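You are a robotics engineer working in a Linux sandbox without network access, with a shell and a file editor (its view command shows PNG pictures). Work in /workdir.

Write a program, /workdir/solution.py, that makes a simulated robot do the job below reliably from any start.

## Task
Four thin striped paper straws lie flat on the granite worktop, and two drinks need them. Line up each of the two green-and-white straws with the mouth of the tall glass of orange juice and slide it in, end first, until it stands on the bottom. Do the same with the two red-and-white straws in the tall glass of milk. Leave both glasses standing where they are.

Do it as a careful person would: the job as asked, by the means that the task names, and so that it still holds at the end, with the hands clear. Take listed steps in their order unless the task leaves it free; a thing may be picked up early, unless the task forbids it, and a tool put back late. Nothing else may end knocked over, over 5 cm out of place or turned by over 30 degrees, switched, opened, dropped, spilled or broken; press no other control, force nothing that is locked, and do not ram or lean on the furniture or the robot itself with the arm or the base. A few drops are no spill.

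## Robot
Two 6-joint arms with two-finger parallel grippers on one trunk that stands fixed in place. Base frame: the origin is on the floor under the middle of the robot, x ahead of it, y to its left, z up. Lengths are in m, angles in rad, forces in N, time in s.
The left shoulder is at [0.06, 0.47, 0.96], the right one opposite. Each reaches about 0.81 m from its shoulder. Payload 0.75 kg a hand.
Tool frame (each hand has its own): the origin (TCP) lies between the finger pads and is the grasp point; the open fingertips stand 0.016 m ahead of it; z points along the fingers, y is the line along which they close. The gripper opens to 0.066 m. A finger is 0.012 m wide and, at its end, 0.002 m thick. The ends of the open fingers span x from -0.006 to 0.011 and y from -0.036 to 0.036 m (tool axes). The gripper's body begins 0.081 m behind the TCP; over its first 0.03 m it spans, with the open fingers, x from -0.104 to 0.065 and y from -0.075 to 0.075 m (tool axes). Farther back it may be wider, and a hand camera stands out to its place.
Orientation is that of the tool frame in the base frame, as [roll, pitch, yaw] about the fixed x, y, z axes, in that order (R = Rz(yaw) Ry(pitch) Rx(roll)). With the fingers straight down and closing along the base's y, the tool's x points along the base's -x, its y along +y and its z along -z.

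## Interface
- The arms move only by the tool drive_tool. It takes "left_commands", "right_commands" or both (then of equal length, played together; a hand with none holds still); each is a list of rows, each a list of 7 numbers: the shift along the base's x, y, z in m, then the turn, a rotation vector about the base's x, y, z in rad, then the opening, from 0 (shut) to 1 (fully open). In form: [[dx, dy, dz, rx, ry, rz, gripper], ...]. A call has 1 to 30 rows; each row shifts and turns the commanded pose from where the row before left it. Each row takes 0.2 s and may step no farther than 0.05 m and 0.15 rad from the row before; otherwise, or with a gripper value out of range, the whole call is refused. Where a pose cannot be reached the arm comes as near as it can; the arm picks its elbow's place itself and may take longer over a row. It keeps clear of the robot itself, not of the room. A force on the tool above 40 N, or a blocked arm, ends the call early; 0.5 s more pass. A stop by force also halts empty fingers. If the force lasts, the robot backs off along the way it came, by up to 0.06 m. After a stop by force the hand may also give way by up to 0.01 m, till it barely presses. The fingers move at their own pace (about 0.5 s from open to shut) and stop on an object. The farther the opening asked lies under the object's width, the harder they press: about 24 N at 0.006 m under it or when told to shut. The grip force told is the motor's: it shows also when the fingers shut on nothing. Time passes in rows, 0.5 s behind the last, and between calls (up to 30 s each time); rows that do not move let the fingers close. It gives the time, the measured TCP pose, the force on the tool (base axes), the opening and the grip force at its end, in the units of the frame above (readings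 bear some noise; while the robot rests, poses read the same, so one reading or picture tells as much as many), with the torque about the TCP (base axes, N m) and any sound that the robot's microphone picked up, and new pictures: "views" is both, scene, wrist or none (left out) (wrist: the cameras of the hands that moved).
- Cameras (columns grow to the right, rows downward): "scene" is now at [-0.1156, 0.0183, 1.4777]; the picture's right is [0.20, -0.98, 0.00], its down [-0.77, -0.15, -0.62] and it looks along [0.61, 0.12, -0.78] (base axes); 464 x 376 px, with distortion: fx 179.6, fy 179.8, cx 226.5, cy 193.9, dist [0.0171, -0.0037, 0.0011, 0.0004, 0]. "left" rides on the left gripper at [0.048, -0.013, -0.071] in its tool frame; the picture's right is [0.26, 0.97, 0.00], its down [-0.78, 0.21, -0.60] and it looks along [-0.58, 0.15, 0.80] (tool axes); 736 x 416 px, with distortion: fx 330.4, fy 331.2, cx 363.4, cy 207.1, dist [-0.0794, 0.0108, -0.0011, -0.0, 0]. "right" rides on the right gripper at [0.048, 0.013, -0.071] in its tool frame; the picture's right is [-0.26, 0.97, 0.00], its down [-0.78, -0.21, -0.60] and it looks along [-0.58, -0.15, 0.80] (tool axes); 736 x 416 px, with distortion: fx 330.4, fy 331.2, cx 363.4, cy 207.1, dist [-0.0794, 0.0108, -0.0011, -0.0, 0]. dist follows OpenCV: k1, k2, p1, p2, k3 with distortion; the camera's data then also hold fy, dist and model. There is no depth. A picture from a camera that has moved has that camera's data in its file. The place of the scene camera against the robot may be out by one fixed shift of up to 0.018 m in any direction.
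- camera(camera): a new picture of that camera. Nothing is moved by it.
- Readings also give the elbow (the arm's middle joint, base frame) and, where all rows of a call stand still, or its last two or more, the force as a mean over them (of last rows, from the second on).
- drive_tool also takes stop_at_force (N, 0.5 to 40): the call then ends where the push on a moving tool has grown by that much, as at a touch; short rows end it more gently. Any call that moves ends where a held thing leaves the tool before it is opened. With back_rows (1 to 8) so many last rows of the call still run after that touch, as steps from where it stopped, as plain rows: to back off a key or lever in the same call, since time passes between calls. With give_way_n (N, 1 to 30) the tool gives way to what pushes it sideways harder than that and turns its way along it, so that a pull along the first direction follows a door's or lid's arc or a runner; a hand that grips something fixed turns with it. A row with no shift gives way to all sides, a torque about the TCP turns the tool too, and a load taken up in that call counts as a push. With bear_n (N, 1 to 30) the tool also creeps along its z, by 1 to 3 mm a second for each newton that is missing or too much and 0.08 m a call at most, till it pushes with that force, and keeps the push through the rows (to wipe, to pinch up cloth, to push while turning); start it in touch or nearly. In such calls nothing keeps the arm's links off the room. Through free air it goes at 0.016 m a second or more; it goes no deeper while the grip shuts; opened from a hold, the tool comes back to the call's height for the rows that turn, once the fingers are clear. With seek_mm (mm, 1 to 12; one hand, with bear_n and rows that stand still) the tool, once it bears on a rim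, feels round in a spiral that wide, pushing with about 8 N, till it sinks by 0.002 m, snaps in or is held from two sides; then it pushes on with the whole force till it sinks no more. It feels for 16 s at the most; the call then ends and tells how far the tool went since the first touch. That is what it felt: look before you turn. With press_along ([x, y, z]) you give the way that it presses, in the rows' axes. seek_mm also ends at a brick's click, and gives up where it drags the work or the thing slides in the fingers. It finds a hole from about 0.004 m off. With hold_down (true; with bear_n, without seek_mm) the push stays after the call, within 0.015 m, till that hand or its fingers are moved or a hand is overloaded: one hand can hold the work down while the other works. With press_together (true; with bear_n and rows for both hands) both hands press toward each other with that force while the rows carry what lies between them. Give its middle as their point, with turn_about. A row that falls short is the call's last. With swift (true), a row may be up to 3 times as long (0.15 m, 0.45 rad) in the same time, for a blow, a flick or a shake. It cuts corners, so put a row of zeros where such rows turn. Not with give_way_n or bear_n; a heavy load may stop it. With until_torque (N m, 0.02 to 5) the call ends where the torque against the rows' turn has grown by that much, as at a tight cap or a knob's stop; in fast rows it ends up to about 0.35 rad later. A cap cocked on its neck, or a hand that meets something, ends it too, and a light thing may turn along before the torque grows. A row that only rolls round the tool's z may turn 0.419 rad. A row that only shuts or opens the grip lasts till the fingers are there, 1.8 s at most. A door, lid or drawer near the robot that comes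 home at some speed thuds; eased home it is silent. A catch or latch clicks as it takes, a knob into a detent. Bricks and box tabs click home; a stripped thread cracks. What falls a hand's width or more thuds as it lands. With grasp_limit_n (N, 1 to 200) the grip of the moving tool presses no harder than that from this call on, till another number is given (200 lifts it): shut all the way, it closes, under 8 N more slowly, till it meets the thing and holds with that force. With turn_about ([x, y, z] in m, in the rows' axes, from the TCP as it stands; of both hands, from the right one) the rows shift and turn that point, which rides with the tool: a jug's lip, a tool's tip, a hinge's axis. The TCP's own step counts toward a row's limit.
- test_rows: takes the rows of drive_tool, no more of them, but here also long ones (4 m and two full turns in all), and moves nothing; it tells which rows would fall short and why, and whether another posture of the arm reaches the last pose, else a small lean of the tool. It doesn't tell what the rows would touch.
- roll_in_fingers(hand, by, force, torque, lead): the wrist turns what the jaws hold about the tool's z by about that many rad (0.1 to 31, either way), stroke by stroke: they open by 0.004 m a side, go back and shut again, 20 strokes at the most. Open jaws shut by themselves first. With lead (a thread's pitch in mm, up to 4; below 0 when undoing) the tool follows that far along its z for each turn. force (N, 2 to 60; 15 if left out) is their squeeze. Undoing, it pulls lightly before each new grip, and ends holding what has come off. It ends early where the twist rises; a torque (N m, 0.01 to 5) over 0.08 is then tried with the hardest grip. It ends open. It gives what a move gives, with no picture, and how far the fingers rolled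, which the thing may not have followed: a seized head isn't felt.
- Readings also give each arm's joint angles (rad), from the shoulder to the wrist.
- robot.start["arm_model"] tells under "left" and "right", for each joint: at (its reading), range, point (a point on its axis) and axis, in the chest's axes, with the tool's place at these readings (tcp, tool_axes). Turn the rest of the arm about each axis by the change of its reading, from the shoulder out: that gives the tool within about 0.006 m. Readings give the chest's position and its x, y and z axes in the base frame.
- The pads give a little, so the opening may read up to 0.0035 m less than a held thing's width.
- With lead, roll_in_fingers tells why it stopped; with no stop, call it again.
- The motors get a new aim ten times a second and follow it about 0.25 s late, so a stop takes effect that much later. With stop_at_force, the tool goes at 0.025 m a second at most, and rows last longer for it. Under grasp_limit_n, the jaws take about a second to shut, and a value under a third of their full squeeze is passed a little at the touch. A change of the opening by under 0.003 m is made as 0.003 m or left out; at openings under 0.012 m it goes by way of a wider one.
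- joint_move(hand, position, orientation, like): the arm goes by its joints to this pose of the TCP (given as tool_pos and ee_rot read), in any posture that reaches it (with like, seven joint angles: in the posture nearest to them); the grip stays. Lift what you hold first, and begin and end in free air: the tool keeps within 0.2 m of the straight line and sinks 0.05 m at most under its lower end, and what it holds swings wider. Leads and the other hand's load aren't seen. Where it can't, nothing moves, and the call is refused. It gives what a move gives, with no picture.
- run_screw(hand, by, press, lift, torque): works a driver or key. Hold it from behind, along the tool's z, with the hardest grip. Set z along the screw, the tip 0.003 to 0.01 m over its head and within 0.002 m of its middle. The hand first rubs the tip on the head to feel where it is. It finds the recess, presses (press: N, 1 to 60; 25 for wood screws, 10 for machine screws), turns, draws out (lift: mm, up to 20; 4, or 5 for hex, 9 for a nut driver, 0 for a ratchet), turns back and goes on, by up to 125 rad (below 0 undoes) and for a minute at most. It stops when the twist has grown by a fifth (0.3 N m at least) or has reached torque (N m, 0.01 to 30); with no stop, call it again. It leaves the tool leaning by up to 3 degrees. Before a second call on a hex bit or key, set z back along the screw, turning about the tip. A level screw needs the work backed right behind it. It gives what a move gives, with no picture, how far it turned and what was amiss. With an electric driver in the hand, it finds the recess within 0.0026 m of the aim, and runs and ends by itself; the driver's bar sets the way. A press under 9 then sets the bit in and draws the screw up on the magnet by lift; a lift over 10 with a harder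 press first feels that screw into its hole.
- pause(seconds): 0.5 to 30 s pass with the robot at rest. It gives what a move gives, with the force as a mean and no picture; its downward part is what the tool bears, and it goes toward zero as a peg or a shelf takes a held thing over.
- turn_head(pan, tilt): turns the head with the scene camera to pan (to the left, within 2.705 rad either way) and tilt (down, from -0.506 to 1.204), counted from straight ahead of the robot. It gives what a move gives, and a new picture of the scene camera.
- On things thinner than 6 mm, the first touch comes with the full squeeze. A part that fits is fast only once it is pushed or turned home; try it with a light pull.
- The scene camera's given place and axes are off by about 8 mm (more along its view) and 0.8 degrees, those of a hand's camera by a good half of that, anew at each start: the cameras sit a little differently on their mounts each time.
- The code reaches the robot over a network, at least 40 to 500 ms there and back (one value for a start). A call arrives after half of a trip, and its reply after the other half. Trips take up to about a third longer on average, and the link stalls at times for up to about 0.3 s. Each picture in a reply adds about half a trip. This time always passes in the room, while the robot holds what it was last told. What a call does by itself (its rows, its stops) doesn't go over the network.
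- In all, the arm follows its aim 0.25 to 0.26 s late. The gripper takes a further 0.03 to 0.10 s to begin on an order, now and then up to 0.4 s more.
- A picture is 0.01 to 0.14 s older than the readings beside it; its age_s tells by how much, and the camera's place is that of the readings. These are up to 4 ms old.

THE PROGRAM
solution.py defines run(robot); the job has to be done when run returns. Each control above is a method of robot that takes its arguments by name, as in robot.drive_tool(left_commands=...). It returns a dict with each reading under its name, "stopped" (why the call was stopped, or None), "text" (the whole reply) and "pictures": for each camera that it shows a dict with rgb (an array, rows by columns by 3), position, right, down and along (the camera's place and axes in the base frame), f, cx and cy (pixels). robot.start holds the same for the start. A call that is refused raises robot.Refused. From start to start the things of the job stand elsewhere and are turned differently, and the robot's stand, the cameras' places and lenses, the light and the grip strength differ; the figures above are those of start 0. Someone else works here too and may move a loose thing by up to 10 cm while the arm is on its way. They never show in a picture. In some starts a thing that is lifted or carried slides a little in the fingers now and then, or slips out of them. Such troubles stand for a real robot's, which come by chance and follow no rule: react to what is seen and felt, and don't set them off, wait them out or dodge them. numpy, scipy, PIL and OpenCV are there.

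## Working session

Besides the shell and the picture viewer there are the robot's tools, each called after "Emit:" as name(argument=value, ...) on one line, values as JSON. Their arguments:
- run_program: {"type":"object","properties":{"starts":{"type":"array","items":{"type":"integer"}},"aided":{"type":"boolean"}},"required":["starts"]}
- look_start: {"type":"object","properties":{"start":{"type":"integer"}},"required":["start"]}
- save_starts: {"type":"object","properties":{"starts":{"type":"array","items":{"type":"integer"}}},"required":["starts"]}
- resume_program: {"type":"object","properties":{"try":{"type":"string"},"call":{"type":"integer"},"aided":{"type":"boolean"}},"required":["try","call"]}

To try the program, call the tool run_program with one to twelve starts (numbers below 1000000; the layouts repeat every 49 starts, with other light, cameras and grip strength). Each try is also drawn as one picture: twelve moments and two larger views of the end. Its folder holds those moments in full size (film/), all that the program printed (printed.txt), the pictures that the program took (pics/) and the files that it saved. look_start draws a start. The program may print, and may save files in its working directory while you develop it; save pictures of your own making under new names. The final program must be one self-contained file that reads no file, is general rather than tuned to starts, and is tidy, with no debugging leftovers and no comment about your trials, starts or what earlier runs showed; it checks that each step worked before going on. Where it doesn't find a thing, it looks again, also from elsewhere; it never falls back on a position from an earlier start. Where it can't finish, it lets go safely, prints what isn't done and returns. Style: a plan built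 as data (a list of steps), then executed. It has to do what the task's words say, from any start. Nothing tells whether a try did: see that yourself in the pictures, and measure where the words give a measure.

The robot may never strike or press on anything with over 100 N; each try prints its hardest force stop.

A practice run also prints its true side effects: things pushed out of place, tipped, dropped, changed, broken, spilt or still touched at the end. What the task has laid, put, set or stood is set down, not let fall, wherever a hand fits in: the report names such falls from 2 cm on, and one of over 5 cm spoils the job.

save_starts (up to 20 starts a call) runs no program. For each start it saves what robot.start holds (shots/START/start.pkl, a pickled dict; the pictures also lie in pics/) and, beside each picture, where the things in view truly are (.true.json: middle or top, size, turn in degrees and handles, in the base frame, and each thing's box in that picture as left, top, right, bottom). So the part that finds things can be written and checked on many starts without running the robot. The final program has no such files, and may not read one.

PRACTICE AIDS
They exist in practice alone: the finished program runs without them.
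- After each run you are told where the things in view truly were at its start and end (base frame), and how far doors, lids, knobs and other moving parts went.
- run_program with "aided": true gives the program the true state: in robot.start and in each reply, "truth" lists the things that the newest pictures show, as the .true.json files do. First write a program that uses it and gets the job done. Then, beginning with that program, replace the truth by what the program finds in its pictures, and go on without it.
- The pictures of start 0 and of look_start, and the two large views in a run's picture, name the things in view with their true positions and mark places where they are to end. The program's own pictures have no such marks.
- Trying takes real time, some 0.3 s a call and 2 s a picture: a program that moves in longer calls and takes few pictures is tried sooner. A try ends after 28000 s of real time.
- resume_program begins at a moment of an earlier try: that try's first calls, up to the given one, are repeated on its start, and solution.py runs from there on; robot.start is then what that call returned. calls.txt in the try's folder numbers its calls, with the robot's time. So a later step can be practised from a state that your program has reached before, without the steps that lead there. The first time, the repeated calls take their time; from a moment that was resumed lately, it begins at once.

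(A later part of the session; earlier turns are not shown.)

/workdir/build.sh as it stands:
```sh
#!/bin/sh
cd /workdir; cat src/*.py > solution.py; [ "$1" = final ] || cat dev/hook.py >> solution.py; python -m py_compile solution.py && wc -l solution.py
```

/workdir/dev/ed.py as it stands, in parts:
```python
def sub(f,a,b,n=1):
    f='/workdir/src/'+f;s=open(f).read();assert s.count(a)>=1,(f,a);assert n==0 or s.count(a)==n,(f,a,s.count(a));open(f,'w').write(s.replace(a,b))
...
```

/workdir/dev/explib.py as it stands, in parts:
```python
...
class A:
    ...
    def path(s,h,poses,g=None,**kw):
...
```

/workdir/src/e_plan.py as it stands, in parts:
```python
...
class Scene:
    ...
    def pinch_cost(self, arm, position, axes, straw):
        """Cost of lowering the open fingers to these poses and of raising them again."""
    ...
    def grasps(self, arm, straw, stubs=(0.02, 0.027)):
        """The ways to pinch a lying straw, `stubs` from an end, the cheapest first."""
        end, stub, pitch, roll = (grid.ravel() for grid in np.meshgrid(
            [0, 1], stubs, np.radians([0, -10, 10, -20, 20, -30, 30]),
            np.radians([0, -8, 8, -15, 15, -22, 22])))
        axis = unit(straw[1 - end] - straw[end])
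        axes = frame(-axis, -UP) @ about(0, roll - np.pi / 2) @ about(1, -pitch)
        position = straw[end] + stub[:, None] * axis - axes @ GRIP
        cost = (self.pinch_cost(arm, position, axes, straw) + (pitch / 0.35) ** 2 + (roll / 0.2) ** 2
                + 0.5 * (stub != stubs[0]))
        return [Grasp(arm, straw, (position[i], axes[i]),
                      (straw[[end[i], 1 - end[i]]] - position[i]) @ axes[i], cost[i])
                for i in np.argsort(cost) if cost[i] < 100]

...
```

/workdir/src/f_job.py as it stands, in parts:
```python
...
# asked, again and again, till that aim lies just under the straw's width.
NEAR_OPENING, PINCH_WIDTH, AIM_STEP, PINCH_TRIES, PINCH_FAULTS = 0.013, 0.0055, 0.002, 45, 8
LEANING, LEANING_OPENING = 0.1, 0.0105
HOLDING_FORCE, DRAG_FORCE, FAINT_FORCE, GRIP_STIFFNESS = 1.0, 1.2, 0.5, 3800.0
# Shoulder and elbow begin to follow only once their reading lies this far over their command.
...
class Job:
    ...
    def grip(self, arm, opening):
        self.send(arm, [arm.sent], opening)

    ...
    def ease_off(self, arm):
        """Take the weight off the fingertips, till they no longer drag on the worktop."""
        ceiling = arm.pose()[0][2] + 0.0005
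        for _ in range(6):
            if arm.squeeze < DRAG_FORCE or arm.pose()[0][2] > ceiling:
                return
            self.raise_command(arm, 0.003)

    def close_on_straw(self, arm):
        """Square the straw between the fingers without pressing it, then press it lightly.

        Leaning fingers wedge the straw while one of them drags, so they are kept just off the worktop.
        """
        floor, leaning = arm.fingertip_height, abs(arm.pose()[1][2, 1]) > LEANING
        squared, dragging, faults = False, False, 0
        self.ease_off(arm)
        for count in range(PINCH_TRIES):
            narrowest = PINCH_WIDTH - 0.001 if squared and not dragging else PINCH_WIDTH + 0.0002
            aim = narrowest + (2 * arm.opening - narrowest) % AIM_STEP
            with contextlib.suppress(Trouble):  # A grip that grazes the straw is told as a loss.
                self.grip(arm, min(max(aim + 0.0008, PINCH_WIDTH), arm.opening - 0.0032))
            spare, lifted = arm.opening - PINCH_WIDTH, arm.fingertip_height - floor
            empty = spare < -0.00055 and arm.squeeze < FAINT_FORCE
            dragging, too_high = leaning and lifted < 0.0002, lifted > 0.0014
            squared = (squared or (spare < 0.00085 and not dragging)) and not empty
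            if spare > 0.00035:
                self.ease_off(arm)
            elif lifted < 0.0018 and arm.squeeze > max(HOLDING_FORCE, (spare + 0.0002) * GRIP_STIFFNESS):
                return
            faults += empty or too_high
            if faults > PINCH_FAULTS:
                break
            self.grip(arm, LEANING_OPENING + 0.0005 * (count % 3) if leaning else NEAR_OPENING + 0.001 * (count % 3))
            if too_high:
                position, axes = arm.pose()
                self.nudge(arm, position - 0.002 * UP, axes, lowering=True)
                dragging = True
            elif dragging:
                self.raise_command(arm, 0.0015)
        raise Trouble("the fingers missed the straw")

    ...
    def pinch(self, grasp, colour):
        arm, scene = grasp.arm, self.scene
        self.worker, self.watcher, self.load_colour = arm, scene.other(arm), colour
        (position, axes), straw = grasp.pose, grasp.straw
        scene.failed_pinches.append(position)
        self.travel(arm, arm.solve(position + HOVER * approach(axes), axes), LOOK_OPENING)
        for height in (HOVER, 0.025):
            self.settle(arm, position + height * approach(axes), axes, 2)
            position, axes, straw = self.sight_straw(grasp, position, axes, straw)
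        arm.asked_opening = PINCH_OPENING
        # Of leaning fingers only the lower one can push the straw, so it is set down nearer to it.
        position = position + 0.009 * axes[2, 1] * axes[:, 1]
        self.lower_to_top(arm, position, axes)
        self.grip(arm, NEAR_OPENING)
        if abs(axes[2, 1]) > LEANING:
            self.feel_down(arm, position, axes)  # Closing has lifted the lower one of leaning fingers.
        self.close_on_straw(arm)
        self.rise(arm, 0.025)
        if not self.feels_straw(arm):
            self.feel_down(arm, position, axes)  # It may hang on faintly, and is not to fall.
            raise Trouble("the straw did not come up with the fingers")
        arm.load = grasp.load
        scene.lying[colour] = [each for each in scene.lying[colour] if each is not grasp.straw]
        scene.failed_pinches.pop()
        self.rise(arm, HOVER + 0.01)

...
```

```bash
cd /workdir; cat src/c_views.py src/d_find.py; cat dev/hook.py
```

```text
# ---------------------------------------------------------------- pictures and the map

MAP_CORNER, MAP_SIZE, CELL = np.array([0.15, -0.66]), (520, 900), 0.0015


def camera_pose(picture):
    axes = np.array([picture["right"], picture["down"], picture["along"]], float).T
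    return np.array(picture["position"], float), Rotation.from_matrix(axes).as_matrix()


def map_points(cells, height=TOP):
    """Points of the base frame for map cells (row, column)."""
    flat = MAP_CORNER + CELL * np.asarray(cells, float)
    return np.concatenate([flat, np.full(flat.shape[:-1] + (1,), height)], -1)


def map_lookup(layer, points):
    cells = np.round((points[..., :2] - MAP_CORNER) / CELL).astype(int)
    return layer[np.clip(cells[..., 0], 0, MAP_SIZE[0] - 1), np.clip(cells[..., 1], 0, MAP_SIZE[1] - 1)]


@functools.lru_cache
def map_layer(height):
    """Points of the base frame for all map cells."""
    return np.float32(map_points(np.moveaxis(np.indices(MAP_SIZE), 0, -1), height))


def blur(image, sigma):
    return cv2.GaussianBlur(image, (0, 0), sigma)


def disc(radius):
    return cv2.getStructuringElement(cv2.MORPH_ELLIPSE, (2 * int(radius) + 1,) * 2)


def sample(image, pixels):
    """Values of a picture at pixel positions (..., 2); zero outside it."""
    flat = np.ascontiguousarray(pixels, np.float32).reshape(-1, pixels.shape[-2], 2)
    values = [cv2.remap(image, flat[i:i + 30000], None, cv2.INTER_LINEAR)
              for i in range(0, len(flat), 30000)]
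    return np.concatenate(values).reshape(pixels.shape[:-1])


def roughness(shade, fine, coarse, window):
    """Local median of the detail between two scales, in thousandths."""
    detail = np.abs(blur(shade, fine) - blur(shade, coarse))
    return cv2.medianBlur(np.uint8(np.minimum(detail * 1000, 255)), window)


def peak_offset(grid, i, j):
    """Where between the cells the peak at (i, j) lies."""
    if not (0 < i < grid.shape[0] - 1 and 0 < j < grid.shape[1] - 1):
        return np.zeros(2)
    return np.array([0.5 * (a - c) / (a - 2 * b + c - 1e-9)
                     for a, b, c in (grid[i - 1:i + 2, j], grid[i, j - 1:j + 2])])


class Lens:
    def __init__(self, picture):
        self.focal = np.array([picture["f"], picture.get("fy", picture["f"])])
        self.centre = np.array([picture["cx"], picture["cy"]])
        self.distortion = np.array(picture.get("dist", np.zeros(5)), float)
        self.size = picture["rgb"].shape[1::-1]
        # A coarse grid of unit rays, one for each square of 4 x 4 pixels.
        pixels = np.stack(np.meshgrid(*(np.arange(1.5, size, 4) for size in self.size)), -1)
        flat = cv2.undistortPoints(((pixels - self.centre) / self.focal).reshape(-1, 1, 2),
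                                   np.eye(3), self.distortion).reshape(pixels.shape)
        self.rays = unit(np.concatenate([flat, np.ones_like(flat[..., :1])], -1))

    def pixels(self, points):
        """Pixel positions of points in the camera's frame."""
        depth = np.maximum(points[..., 2], 1e-4)
        x, y = points[..., 0] / depth, points[..., 1] / depth
        k1, k2, p1, p2 = self.distortion[:4].tolist()
        square = np.minimum(x * x + y * y, 4)
        scale = 1 + square * (k1 + k2 * square)
        bent = np.stack([x * scale + 2 * p1 * x * y + p2 * (square + 2 * x * x),
                         y * scale + 2 * p2 * x * y + p1 * (square + 2 * y * y)], -1)
        bent *= self.focal
        bent += self.centre
        return np.clip(bent, -1e4, 1e4)


class Shot:
    """Where a hand's camera stood for a picture, and the grain of the granite that it saw."""

    def __init__(self, arm, picture):
        self.arm = arm
        eye, eye_axes = camera_pose(picture)
        tool_axes = eye_axes @ arm.mount[1].T
        self.read_joints = inverse(arm.hand, eye - tool_axes @ arm.mount[0], tool_axes)
        self.eye, self.axes = arm.camera(self.read_joints)
        self.covered = self.grain = None

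    def rays_to(self, cells):
        return unit((map_points(cells) - self.eye) @ self.axes)

    def hits(self, rays):
        """Where rays meet the worktop, and how that moves with the camera's pose."""
        rays = rays @ self.axes.T
        spans = rays * ((TOP - self.eye[2]) / rays[:, 2:])
        by_shift = np.eye(3)[:2] - (rays[:, :2] / rays[:, 2:])[:, :, None] * UP
        by_turn = np.cross(spans[:, None, :], by_shift)
        return (self.eye + spans)[:, :2], np.concatenate([by_shift, by_turn], -1)


class View:
    """A picture of a hand's camera: its shot, and what each pixel looks like."""

    def __init__(self, arm, picture, other_arm):
        self.shot, self.lens = Shot(arm, picture), arm.lens
        centres, radii = other_arm.balls(other_arm.joints, other_arm.opening)
        towards = (centres - self.eye) @ self.shot.axes
        tangent = np.sqrt(np.maximum((towards ** 2).sum(1) - radii ** 2, 0))
        hidden = arm.finger_mask(arm.opening) | (self.lens.rays @ towards.T > tangent).any(-1)
        self.clear = cv2.resize(np.float32(~hidden), self.lens.size, interpolation=cv2.INTER_LINEAR)

        colour = picture["rgb"].astype(np.float32) + 8
        self.shade = np.log(colour.mean(2))
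        grain, speckle = (roughness(self.shade, *scale) for scale in ((1.0, 4.0, 15), (0.8, 1.6, 7)))
        light = cv2.medianBlur(picture["rgb"].max(2), 11)
        grainy = (grain > 14) & (light > 0.4 * np.percentile(light, 90)) & (self.clear > 0.5)
        grey = np.median(colour[grainy] if grainy.sum() > 500 else colour.reshape(-1, 3), axis=0)
        red, green, blue = np.moveaxis(colour / grey, -1, 0)
        tint = blur(np.abs(np.log(red / blue)), 3.0)
        self.granite = cv2.erode(np.uint8(grainy & (tint < 0.16)), disc(3))
        self.looks = {
            "green": green - np.maximum(red, blue),
            "red": red - green - 2 * np.maximum(green - blue, 0),
            "juice": np.uint8((green > 1.35 * blue) & (red > 1.05 * green) & (red > 0.6)),
            "milk": np.uint8((speckle < 8) & (green > 0.7) & (tint < 0.3)),
            "rim": np.clip(cv2.morphologyEx(self.shade, cv2.MORPH_BLACKHAT, disc(4)), 0, 0.9)}

    @property
    def eye(self):
        return self.shot.eye

    def pixels(self, points):
        eye, axes = (part.astype(points.dtype) for part in (self.eye, self.shot.axes))
        return self.lens.pixels((points - eye) @ axes)

    def sees(self, points):
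        return sample(self.clear, self.pixels(points))

    def without(self, straw, colour):
        """This view with a known straw blanked out."""
        points, rest = along(straw, 100), np.ones_like(self.clear)
        radii = 0.5 + self.lens.focal[0] * STRAW_RADIUS / np.linalg.norm(points - self.eye, axis=1)
        for pixel, radius in zip(self.pixels(points), radii):
            cv2.circle(rest, np.round(pixel).astype(int).tolist(), round(radius), 0.0, -1)
        view = copy.copy(self)
        view.clear, view.looks = self.clear * rest, {colour: self.looks[colour] * rest}
        return view

    def flatten(self):
        """Lay the granite's grain out on the map, as the shot's pose has it."""
        points = map_layer(TOP)
        pixels, spans = self.pixels(points), points - np.float32(self.eye)
        footprint = np.einsum("ijk,ijk->ij", spans, spans) / (self.eye[2] - TOP) / self.lens.focal[0]
        covered = np.float32((sample(self.granite, pixels) > 0) & (footprint < 0.004))
        shade = sample(blur(self.shade, 0.7), pixels) * covered
        fine, coarse = (blur(shade, s) / (blur(covered, s) + 1e-6) for s in (0.8, 5.0))
        self.shot.covered, self.shot.grain = np.uint8(covered), (fine - coarse) * covered


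def match_grain(first, second, reach, half=11):
    """Rays of two shots to the same patches of granite, searched within `reach` cells."""
    whole = cv2.erode(first.covered, np.ones((2 * half - 3,) * 2)) * second.covered
    edge = half + reach
    cells = np.argwhere(whole[edge:-edge:12, edge:-edge:12]) * 12 + edge
    found = []
    for i, j in cells[::len(cells) // 80 + 1]:
        fit = cv2.matchTemplate(second.grain[i - edge:i + edge + 1, j - edge:j + edge + 1],
                                first.grain[i - half:i + half + 1, j - half:j + half + 1],
                                cv2.TM_CCOEFF_NORMED)
        u, v = np.unravel_index(fit.argmax(), fit.shape)
        if fit[u, v] > 0.55 and min(u, v) > 0 and max(u, v) < 2 * reach:
            du, dv = peak_offset(fit, u, v)
            found.append((i, j, i + u + du - reach, j + v + dv - reach))
    if len(found) < 8:
        return None
    found = np.array(found)
    warp, agree = cv2.findHomography(found[:, :2], found[:, 2:], cv2.RANSAC, 1.3)
    if warp is None or agree.sum() < 8:
        return None
    found = found[agree.ravel() > 0]
    return first.rays_to(found[:, :2]), second.rays_to(found[:, 2:])


class Worktop:
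    """Ties the shots together by the granite, which also calibrates the arms."""

    POSE_SPREAD = np.array([0.0012] * 3 + [0.004] * 3)
    LATER_SHOTS = 20

    def __init__(self, arms, views):
        self.arms, self.survey = arms, [view.shot for view in views]
        self.shots = list(self.survey)
        for reach in (40, 8, 3):
            for view in views:
                view.flatten()
            self.ties = self.tie(itertools.combinations(self.survey, 2), reach)
            self.adjust()
        if len({shot for tie in self.ties for shot in tie[:2]}) < 0.7 * len(views):
            raise Trouble("the pictures of the worktop do not fit together")
        for view in views:
            view.flatten()
        total = sum(shot.grain for shot in self.survey)
        bare = np.zeros(MAP_SIZE, np.uint8)
        for shot in self.survey:
            rest = total - shot.grain
            energy = blur(shot.grain ** 2, 3.0) * blur(rest ** 2, 3.0)
            bare |= blur(shot.grain * rest, 3.0) > 0.7 * np.sqrt(energy + 1e-6)
        bare = cv2.morphologyEx(bare, cv2.MORPH_OPEN, disc(0.006 / CELL))
        bare = cv2.morphologyEx(bare, cv2.MORPH_CLOSE, disc(0.012 / CELL))
        # Distance from each cell to what is not bare granite, and to what of that is behind the edge.
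        self.room = cv2.distanceTransform(bare, cv2.DIST_L2, 5) * CELL
        before_edge = 1 - np.maximum.accumulate(bare, axis=0)
        self.to_clutter = cv2.distanceTransform(bare | before_edge, cv2.DIST_L2, 5) * CELL

    @staticmethod
    def tie(pairs, reach):
        matches = [(first, second, match_grain(first, second, reach)) for first, second in pairs]
        return [(first, second, *rays) for first, second, rays in matches if rays]

    def add(self, view):
        view.flatten()
        self.shots = self.survey + (self.shots[len(self.survey):] + [view.shot])[-self.LATER_SHOTS:]
        self.ties = [tie for tie in self.ties if tie[0] in self.shots]
        self.ties += self.tie([(view.shot, known) for known in self.survey], 8)
        view.shot.covered = view.shot.grain = None
        self.adjust()

    def adjust(self):
        """Least squares for all camera poses and both arms' errors."""
        poses = 6 * len(self.shots)
        slot = {shot: np.arange(6 * i, 6 * i + 6) for i, shot in enumerate(self.shots)}
        slot.update({arm: poses + np.arange(15 * i, 15 * i + 15) for i, arm in enumerate(self.arms)})
        for _ in range(4):
            normal, gradient = np.zeros((poses + 30,) * 2), np.zeros(poses + 30)

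            def include(owners, slope, miss):
                index = np.concatenate([slot[owner] for owner in owners])
                normal[np.ix_(index, index)] += slope.T @ slope
                gradient[index] += slope.T @ miss

            for arm in self.arms:
                include([arm], np.diag(1 / arm.ERROR_SPREAD), arm.errors / arm.ERROR_SPREAD)
                own = [shot for shot in self.shots if shot.arm is arm]
                misses = np.array([self.pose_misses(arm, own, arm.errors + step)
                                   for step in np.vstack([np.zeros(15), 1e-5 * np.eye(15)])])
                for i, shot in enumerate(own):
                    slope = np.c_[np.eye(6), (misses[1:, i] - misses[0, i]).T / 1e-5]
                    include([shot, arm], slope / self.POSE_SPREAD[:, None],
                            misses[0, i] / self.POSE_SPREAD)
            for first, second, rays, other_rays in self.ties:
                (spots, slope), (others, other_slope) = first.hits(rays), second.hits(other_rays)
                miss = spots - others
                weight = 1 / (0.001 * (1 + (miss ** 2).sum(1, keepdims=True) / 0.001 ** 2) ** 0.25)
                slope = np.concatenate([slope, -other_slope], -1) * weight[:, :, None]
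                include([first, second], slope.reshape(-1, 12), (miss * weight).ravel())

            step = -np.linalg.solve(normal, gradient)
            for arm in self.arms:
                arm.errors = arm.errors + step[slot[arm]]
            for shot in self.shots:
                shot.eye = shot.eye + step[slot[shot][:3]]
                shot.axes = turn(step[slot[shot][3:]]) @ shot.axes

    @staticmethod
    def pose_misses(arm, shots, errors):
        eyes, axes = arm.camera(np.array([shot.read_joints for shot in shots]), errors)
        return np.c_[np.array([shot.eye for shot in shots]) - eyes,
                     turn_between(axes, np.array([shot.axes for shot in shots]))]


# ---------------------------------------------------------------- finding things

def find_glass(views, drink, near=None):
    """Middle of the mouth of the glass with this drink, or None.  The rim shows as a dark ring."""
    off_rim = np.hypot(*(np.indices((57, 57)) - 28)) * CELL - RIM_RADIUS
    ring, flanks = np.exp(-(off_rim / 0.0015) ** 2), np.exp(-((abs(off_rim) - 0.005) / 0.002) ** 2)
    ring, flanks = ring / ring.sum(), flanks / flanks.sum()
    dark, seen = 0, 0
    for view in views:
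        pixels = view.pixels(map_layer(RIM))
        clear = sample(view.clear, pixels)
        dark, seen = dark + sample(view.looks["rim"], pixels) * clear, seen + clear
    score = cv2.filter2D(dark, -1, ring - flanks) / np.sqrt(cv2.filter2D(seen, -1, ring) + 0.5)
    if near is not None:
        score[np.linalg.norm(map_layer(RIM) - near, axis=-1) > 0.13] = 0
    peaks = np.argwhere((score == cv2.dilate(score, disc(8))) & (score > 0.05))
    body = np.concatenate([0.017 * heading(np.arange(8) * np.pi / 4) + UP * height
                           for height in np.linspace(BOTTOM + 0.01, LEVEL - 0.005, 3)])
    for i, j in sorted(peaks, key=lambda cell: -score[tuple(cell)])[:12]:
        mouth = map_points(np.array([i, j]) + peak_offset(score, i, j), RIM)
        # Less evidence is asked for where the glass is known to have stood.
        known = near is not None and np.linalg.norm(mouth - near) < 0.006
        least_score, least_fill = (0.05, 0.15) if known else (0.11, 0.35)
        points = mouth - RIM * UP + body
        clear = np.array([view.sees(points) for view in views])
        filled = np.array([sample(view.looks[drink], view.pixels(points)) for view in views])
        if score[i, j] > least_score and clear.sum() > 8 and np.average(filled, None, clear) > least_fill:
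            return mouth
    return None


def straw_evidence(view, colour, ends, above=0.0):
    """How straws with these ends (..., 2, 3) fit a view.

    Gives, for each stripe's length of them, whether it is in sight and whether it stands out
    in this colour, and for each straw how well the stripes keep their known pitch.
    """
    axis = unit(ends[..., 1:, :] - ends[..., :1, :])
    lengths = (np.arange(88) + 0.5) * STRAW_LENGTH / 88
    points = ends[..., :1, :] + lengths[:, None] * axis
    across = STRAW_RADIUS * unit(np.cross(axis, view.eye - ends[..., :1, :]))
    face = view.pixels(points + np.cross(across, axis))
    edge = view.pixels(points + np.cross(across, axis) + across) - face

    def per_stripe(values):
        return values.reshape(values.shape[:-1] + (22, 4)).mean(-1)

    inner, other_inner, outer, other_outer = (
        per_stripe(sample(view.looks[colour], face + k * edge)) for k in (0.5, -0.5, 2.0, -2.0))
    contrast = (inner + other_inner) / 2 - np.maximum(outer, other_outer)
    clear = sample(view.clear, face) * (points[..., 2] > above)
    shade = sample(view.shade, face)
    ripple = (shade - np.repeat(per_stripe(shade), 4, -1)) * clear
    ripple /= np.repeat(np.sqrt(per_stripe(ripple ** 2) + 0.05 ** 2), 4, -1)
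    stripes = np.abs((ripple * np.exp(2j * np.pi * lengths / STRIPE_PITCH)).mean(-1)) * np.sqrt(2)
    return per_stripe(clear), contrast / (np.abs(contrast) + 0.05), stripes


def straw_score(views, colour, ends, above=0.0, doubt=0.15):
    total = 0
    for view in views:
        clear, coloured, stripes = straw_evidence(view, colour, ends, above)
        total = total + (clear * (coloured - doubt)).mean(-1) + 0.5 * stripes
    return total


def straw_shown(views, colour, ends, above=0.0):
    """The share of this straw that the views bear out, and the share that they deny."""
    clear, coloured, _ = (np.array(part) for part in
                          zip(*(straw_evidence(view, colour, ends, above) for view in views)))
    shown = ((clear > 0.7) & (coloured > 0.35)).any(0)
    return shown.mean(), ((clear > 0.7).any(0) & ~shown).mean()


def best_fit(score, guesses, rounds=14):
    """Improve on the best of the guesses by mixing them (differential evolution)."""
    random = np.random.default_rng(1)
    scores = np.concatenate([score(guesses[i:i + 500]) for i in range(0, len(guesses), 500)])
    for _ in range(rounds):
        best = np.argsort(-scores)[:24]
        guesses, scores = guesses[best], scores[best]
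        base, first, second = guesses[random.integers(0, [[8], [24], [24]], (3, 120))]
        mixed = base + random.uniform(0.1, 1.0, (120, 1)) * (first - second)
        mixed += 0.15 * guesses.std(0) * random.standard_normal(mixed.shape)
        guesses, scores = np.vstack([guesses, mixed]), np.r_[scores, score(mixed)]
    return guesses[scores.argmax()]


def scatter(middle, spread, count):
    return middle + spread * np.random.default_rng(0).standard_normal((count, len(middle)))


def lying_ends(x, y, yaw, height=TOP + STRAW_RADIUS):
    middle = np.stack([x, y, height + 0 * x], -1)[..., None, :]
    return middle + np.array([[-0.5], [0.5]]) * STRAW_LENGTH * heading(yaw)[..., None, :]


def refine_lying(views, colour, ends):
    """The straw on the worktop that fits the views best near these ends, or None."""
    views = [view for view in views if view.sees(along(ends, 10)).mean() > 0.15]
    if not views:
        return None
    middle, axis = ends.mean(0), unit(ends[1] - ends[0])
    yaw = np.arctan2(axis[1], axis[0])

    def place(fit):
        shift, aside, swing = np.moveaxis(fit, -1, 0)
        return lying_ends(middle[0] + shift * axis[0] - aside * axis[1],
                          middle[1] + shift * axis[1] + aside * axis[0], yaw + swing)

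    fit = best_fit(lambda fit: straw_score(views, colour, place(fit)) - 0.3 * np.abs(fit[:, 0]),
                   scatter(np.zeros(3), [0.015, 0.002, 0.02], 300), rounds=7)
    shown, denied = straw_shown(views, colour, place(fit))
    striped = max(straw_evidence(view, colour, place(fit))[2] for view in views)
    return place(fit) if shown > 0.3 and denied < 0.45 * shown and striped > 0.35 * shown else None


def find_lying(views, colour):
    """Ends of all straws of this colour that lie on the worktop in these views."""
    points = map_layer(TOP + STRAW_RADIUS)
    ridge, seen = 0, 0
    for view in views:
        pixels = view.pixels(points)
        clear = sample(view.clear, pixels)
        coloured = blur(sample(view.looks[colour], pixels) * clear, 1.5)
        thin = cv2.morphologyEx(np.maximum(coloured, 0), cv2.MORPH_TOPHAT, disc(6))
        ridge, seen = ridge + np.minimum(thin, 0.12), seen + clear
    ridge = ridge / (seen + 0.2)
    spots, weights = points[ridge > 0.03], ridge[ridge > 0.03]
    straws = []
    for _ in range(5):
        if len(spots) < 60:
            break
        ends = strongest_bar(spots, weights)
        straw = refine_lying(views, colour, ends)
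        if straw is not None and not any(same_straw(straw, known) for known in straws):
            straws.append(straw)
        rest = distance_to_segment(spots, ends if straw is None else straw) > 0.008
        spots, weights = spots[rest], weights[rest]
    return straws


def strongest_bar(spots, weights):
    """Ends of the straw-sized bar that covers most of the weighted spots."""
    best, step = (0, None), np.array([STRAW_LENGTH / 33, 0.002])
    for yaw in np.radians(np.arange(180)):
        axes = about(2, yaw)[:2, :2]
        flat = spots[:, :2] @ axes
        low = flat.min(0) - 17 * step
        cells = ((flat - low) / step).astype(int)
        grid = np.zeros(cells.max(0) + 18, np.float32)
        np.add.at(grid, tuple(cells.T), weights)
        grid = cv2.boxFilter(grid, -1, (3, 33), normalize=False, borderType=cv2.BORDER_CONSTANT)
        if grid.max() > best[0]:
            cell = np.array(np.unravel_index(grid.argmax(), grid.shape))
            best = grid.max(), lying_ends(*(axes @ (low + (cell + 0.5) * step)), yaw)
    return best[1]


def same_straw(ends, other):
    return distance_to_segment(along(ends, 9), other)[2:-2].max() < 0.008


def find_held(views, colour, pose, expected, above=0.0):
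    """Ends (tool frame; the gripped end first) of the straw in the fingers, or None."""
    axis = unit(expected[1] - expected[0])
    pitch = np.arctan2(axis[2], -axis[0])
    stub = (GRIP - expected[0]) @ axis
    off_grip = expected[0] + stub * axis - GRIP
    middle = np.array([stub, pitch, off_grip @ [np.sin(pitch), 0, np.cos(pitch)], off_grip[1], axis[1]])

    def place(fit):
        stub, pitch, depth, aside, skew = np.moveaxis(fit, -1, 0)
        axis = unit(np.stack([-np.cos(pitch), skew, np.sin(pitch)], -1))
        gripped = GRIP + np.stack([depth * np.sin(pitch), aside, depth * np.cos(pitch)], -1)
        lengths = np.stack([-stub, STRAW_LENGTH - stub], -1)[..., None]
        return gripped[..., None, :] + lengths * axis[..., None, :]

    def score(fit):
        prior = (((fit - middle * [1, 1, 0, 0, 0]) / [0.03, 0.5, 0.006, 0.004, 0.12]) ** 2).sum(1)
        return straw_score(views, colour, pose[0] + place(fit) @ pose[1].T, above, 0.3) - 0.02 * prior

    fit = best_fit(score, np.vstack([scatter(middle, [0.005, 0.05, 0.003, 0.0015, 0.012], 1500),
                                     scatter(middle, [0.008, 0.08, 0.003, 0.0015, 0.06], 1500),
                                     scatter(middle, [0.02, 0.4, 0.004, 0.0015, 0.02], 3000)]), 20)
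    shown, denied = straw_shown(views, colour, pose[0] + place(fit) @ pose[1].T, above)
    return place(fit) if shown > 0.35 and denied < 0.5 * shown else None


def find_standing(views, colour, mouth, most):
    """Ends (the foot first) of up to `most` straws of this colour that stand in the glass."""
    def place(fit):
        foot = mouth + np.concatenate([fit[..., :2], BOTTOM - RIM + fit[..., 4:]], -1)
        crossing = mouth + np.concatenate([fit[..., 2:4], 0 * fit[..., 4:]], -1)
        return np.stack([foot, foot + STRAW_LENGTH * unit(crossing - foot)], -2)

    def score(fit):
        radii = np.stack([np.hypot(fit[:, 0], fit[:, 1]), np.hypot(fit[:, 2], fit[:, 3])])
        amiss = np.maximum(radii - BORE_RADIUS, 0).sum(0) + np.maximum(-0.005 - fit[:, 4], 0)
        return straw_score(views, colour, place(fit), OVER_DRINK, 0.3) - 40 * amiss - np.abs(fit[:, 4])

    random = np.random.default_rng(2)
    feet = BORE_RADIUS * np.sqrt(random.uniform(size=(5000, 1))) * heading(random.uniform(0, 7, 5000))
    leans = random.uniform(0.022, BORE_RADIUS, (5000, 1)) * heading(random.uniform(0, 7, 5000))
    guesses = np.c_[feet[:, :2], leans[:, :2], random.exponential(0.005, 5000)]
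    straws = []
    for _ in range(most):
        ends = place(best_fit(score, guesses, 20))
        shown, denied = straw_shown(views, colour, ends, OVER_DRINK)
        if shown < 0.3 or denied > 0.4 * shown or ends[0, 2] > BOTTOM + 0.02:
            break
        straws.append(ends)
        views = [view.without(ends, colour) for view in views]
    return straws


# ======== development hook ========
import pickle as _pk, traceback as _tb, time as _tm
_LOG=open('dev.txt','w');_EV=[];_ST={'t':0,'truth':None,'n':0}
def _w(*a):
    with np.printoptions(precision=4,suppress=True,linewidth=250): print('%6.1f'%_ST['t'],*a,file=_LOG,flush=True)
class _Robot:
    def __init__(s,r): s._r=r;s.start=r.start;s.Refused=r.Refused;s.keep('start',{},r.start)
    def keep(s,name,kw,rep):
        d={k:v for k,v in rep.items() if k!='pictures'};d['pictures']={c:{k:v for k,v in p.items() if k!='rgb'} for c,p in (rep.get('pictures') or {}).items()}
        _EV.append((name,kw,d));_ST['t']=rep.get('t',_ST['t']);_ST['n']=len(_EV)-1
        if rep.get('truth'): _ST['truth']=rep['truth']
        tx=rep.get('text','')
        extra=[l for l in tx.split('\n') if not l.startswith(('t:','left','right','chest','head'))]
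        extra+=[l for l in tx.split('\n') if 'out of reach' in l]
        if name in('drive_tool','joint_move') and (rep.get('stopped') or extra): _w('   REPLY',rep.get('stopped'),extra)
    def __getattr__(s,name):
        f=getattr(s._r,name)
        def g(**kw):
            rep=f(**kw);s.keep(name,kw,rep);return rep
        return g
def _wrap(owner,name,after=None,before=None):
    f=owner[name] if isinstance(owner,dict) else getattr(owner,name)
    def g(*a,**k):
        if before: before(*a,**k)
        r=f(*a,**k)
        if after: after(r,*a,**k)
        return r
    if isinstance(owner,dict): owner[name]=g
    else: setattr(owner,name,g)
def _sent(r,job,arm,poses,*a,**k):
    _CALLS.append(('send',[],(arm.hand,_ST['n'],len(poses),arm.anchored),{},(arm.sent,arm.read_joints,arm.pose()[0])))
    p,R=arm.pose()
    _w('   #%d'%_ST['n'],arm.hand[0],'p',p,'lag',((forward(arm.hand,arm.read_joints)[0]-forward(arm.hand,arm.sent)[0])*1e3).round(1),((arm.read_joints-arm.sent)*1e3).round().astype(int),'F %.0f'%arm.upward_force,'op %.1f/%.1f/%.1f'%(arm.asked_opening*1e3,arm.opening*1e3,arm.squeeze),'' if arm.load is None else 'foot %s'%(p+R@arm.load[1]).round(4),'q',arm.joints.round(2))
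_wrap(Job,'send',_sent)
def _nudged(r,job,arm,p,R,**k):
    pt=GRIP if arm.load is None else arm.load[1];n,A=arm.pose();_w('        miss',((n+A@pt-p-R@pt)*1e3).round(1),np.degrees(turn_between(R,A)).round(1))
_wrap(Job,'nudge',_nudged)
def _pic(v,job,arm):
    wt=job.scene.worktop;e,A=arm.camera(v.shot.read_joints)
    _w('   #%d PIC'%_ST['n'],arm.hand,'ties',wt and sum(t[0] is v.shot for t in wt.ties),'off',((v.eye-e)*1e3).round(1),np.degrees(turn_between(A,v.shot.axes)).round(2));v.n=_ST['n'];_LAST[:]=[v];_CALLS.append(('pic',_vs([v]),(),{},None))
    if wt:
        for t in _ST['truth'] or []:
            if t['name']=='paper straw' and (t['centre'][2]>.905): _w('        TRUE',t)
_wrap(Job,'picture',_pic)
for _n in [n for n in vars(Job) if n in 'survey pick_up pinch lay_down line_up enter slide_down let_go check_standing withdraw recover look_at park feel_down look_around inspect_glass give_up close_on_straw anchor'.split()]:
    _wrap(Job,_n,(lambda n:lambda r,*a,**k:r is not None and n=='feel_down' and _w('  touch at',r))(_n),(lambda n:lambda job,*a,**k:_w(n.upper(),[x for x in a if isinstance(x,(str,int))]))(_n))
_wrap(Job,'survey',lambda r,job:_w(job.scene.glasses,job.scene.lying,[(np.degrees(a.errors[:6]).round(1),(a.errors[6:9]*1e3).round(1)) for a in job.arms]))
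_CALLS=[];_LAST=[]
def _vs(views): return [(v.n,v.shot.arm.hand,v.eye,v.shot.axes,v.shot.arm.errors) for v in views]
def _rec(n):
    def after(r,views,*a,**k):
        _CALLS.append((n,_vs(views),a,k,r));_w('  ',n,[v.n for v in views],a[0],'->',None if r is None else np.array(r).round(4).tolist())
    return after
for _n in ('find_glass','find_held','find_standing','find_lying'): _wrap(globals(),_n,_rec(_n))
_wrap(Job,'sight_straw',lambda r,job,g,p,R,s:(_w('   sight',((r[2]-s)*1e3).round(1).tolist(),'shift',((r[0]-p)*1e3).round(1)),_CALLS.append(('sight',_vs(_LAST),(job.load_colour,s),{},r[2]))))
_wrap(Scene,'best_grasp',lambda g,*a,**k:_w('   grasp',g and (g.arm.hand,round(g.cost,2),g.pose[0],g.pose[1][:,2],g.load.round(4).tolist())))
_wrap(Job,'line_up',lambda r,job,*a:_w('   way cost',job.way.cost,'feet',(job.way.feet-job.scene.glasses[DRINKS[a[0]]]).round(4).tolist(),'leans',job.way.leans.round(2).tolist(),'pointing',job.way.pointing))
_run=run;_print=print
def print(*a,**k):
    if 'file' not in k: _w('PRINT',*a)
    _print(*a,**k)
def run(robot):
    try: _run(_Robot(robot))
    except Exception: _w(_tb.format_exc());raise
    finally: _w('END cpu',_tm.process_time(),__import__('resource').getrusage(0)[:3]);_pk.dump((_EV,_CALLS),open('log.pkl','wb'))
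```

```bash
cd /workdir; cat > /tmp/e.py <<'EOF'
import sys; sys.path.insert(0,'dev')
from ed import *
sub('src/e_plan.py',"""        cost = (self.pinch_cost(arm, position, axes, straw) + (pitch / 0.35) ** 2 + (roll / 0.2) ** 2
                + 0.5 * (stub != stubs[0]))""","""        cost = (self.pinch_cost(arm, position, axes, straw) + (pitch / 0.35) ** 2
                + np.abs(roll / 0.17) ** 3 + 0.5 * (stub != stubs[0]))""")
sub('src/f_job.py',"""            self.grip(arm, LEANING_OPENING + 0.0005 * (count % 3) if leaning else NEAR_OPENING + 0.001 * (count % 3))
""","""            self.grip(arm, next(wider))
""")
sub('src/f_job.py',"""        squared, dragging, faults = False, False, 0
        self.ease_off(arm)
        for count in range(PINCH_TRIES):""","""        wider = itertools.cycle(LEANING_OPENINGS if leaning else NEAR_OPENINGS)
        squared, dragging, faults = False, False, 0
        self.ease_off(arm)
        for _ in range(PINCH_TRIES):""")
sub('src/f_job.py',"""NEAR_OPENING, PINCH_WIDTH, AIM_STEP, PINCH_TRIES, PINCH_FAULTS = 0.013, 0.0055, 0.002, 45, 8
LEANING, LEANING_OPENING = 0.1, 0.0105
""","""PINCH_WIDTH, AIM_STEP, PINCH_TRIES, PINCH_FAULTS = 0.0055, 0.002, 45, 8
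NEAR_OPENINGS, LEANING_OPENINGS = (0.013, 0.014, 0.015), (0.0105, 0.011, 0.0115)
LEANING = 0.1  # From this slope of the line along which they close, the fingers count as leaning.
""")
sub('src/f_job.py',"self.grip(arm, NEAR_OPENING)","self.grip(arm, NEAR_OPENINGS[0])")
EOF
python /tmp/e.py; grep -n "NEAR_OPENING\|LEANING" src/*.py; ./build.sh; cat dev/ed.py; ls runs | tail -5
```

```text
src/f_job.py:14:NEAR_OPENING, PINCH_WIDTH, AIM_STEP, PINCH_TRIES, PINCH_FAULTS = 0.013, 0.0055, 0.002, 45, 8
src/f_job.py:15:LEANING, LEANING_OPENING = 0.1, 0.0105
src/f_job.py:189:        floor, leaning = arm.fingertip_height, abs(arm.pose()[1][2, 1]) > LEANING
src/f_job.py:208:            self.grip(arm, LEANING_OPENING + 0.0005 * (count % 3) if leaning else NEAR_OPENING + 0.001 * (count % 3))
src/f_job.py:379:        self.grip(arm, NEAR_OPENING)
src/f_job.py:380:        if abs(axes[2, 1]) > LEANING:
1635 solution.py
def sub(f,a,b,n=1):
    f='/workdir/src/'+f;s=open(f).read();assert s.count(a)>=1,(f,a);assert n==0 or s.count(a)==n,(f,a,s.count(a));open(f,'w').write(s.replace(a,b))
def between(f,a,b,new):
    f='/workdir/src/'+f;s=open(f).read();i=s.index(a);j=s.index(b,i+1) if b else len(s);open(f,'w').write(s[:i]+new+s[j:])
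039_start33
040_start22
040_start27
040_start28
040_start33Traceback (most recent call last):
  File "/tmp/e.py", line 3, in <module>
    sub('src/e_plan.py',"""        cost = (self.pinch_cost(arm, position, axes, straw) + (pitch / 0.35) ** 2 + (roll / 0.2) ** 2
    ~~~^^^^^^^^^^^^^^^^^^^^^^^^^^^^^^^^^^^^^^^^^^^^^^^^^^^^^^^^^^^^^^^^^^^^^^^^^^^^^^^^^^^^^^^^^^^^^^^^^^^^^^^^^^^^^^^^^^^^^^^^^
                    + 0.5 * (stub != stubs[0]))""","""        cost = (self.pinch_cost(arm, position, axes, straw) + (pitch / 0.35) ** 2
                    ^^^^^^^^^^^^^^^^^^^^^^^^^^^^^^^^^^^^^^^^^^^^^^^^^^^^^^^^^^^^^^^^^^^^^^^^^^^^^^^^^^^^^^^^^^^^^^^^^^^^^^^^^^^^^^^^^^^
                    + np.abs(roll / 0.17) ** 3 + 0.5 * (stub != stubs[0]))""")
                    ^^^^^^^^^^^^^^^^^^^^^^^^^^^^^^^^^^^^^^^^^^^^^^^^^^^^^^^^^^
  File "/workdir/dev/ed.py", line 2, in sub
    f='/workdir/src/'+f;s=open(f).read();assert s.count(a)>=1,(f,a);assert n==0 or s.count(a)==n,(f,a,s.count(a));open(f,'w').write(s.replace(a,b))
                          ~~~~^^^
FileNotFoundError: [Errno 2] No such file or directory: '/workdir/src/src/e_plan.py'
```

```bash
cd /workdir; sed -i "s#sub('src/#sub('#" /tmp/e.py; python /tmp/e.py; grep -n "NEAR_OPENING\|LEANING" src/*.py; ./build.sh
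```

```text
src/f_job.py:15:NEAR_OPENINGS, LEANING_OPENINGS = (0.013, 0.014, 0.015), (0.0105, 0.011, 0.0115)
src/f_job.py:16:LEANING = 0.1  # From this slope of the line along which they close, the fingers count as leaning.
src/f_job.py:190:        floor, leaning = arm.fingertip_height, abs(arm.pose()[1][2, 1]) > LEANING
src/f_job.py:191:        wider = itertools.cycle(LEANING_OPENINGS if leaning else NEAR_OPENINGS)
src/f_job.py:381:        self.grip(arm, NEAR_OPENINGS[0])
src/f_job.py:382:        if abs(axes[2, 1]) > LEANING:
1637 solution.py
```

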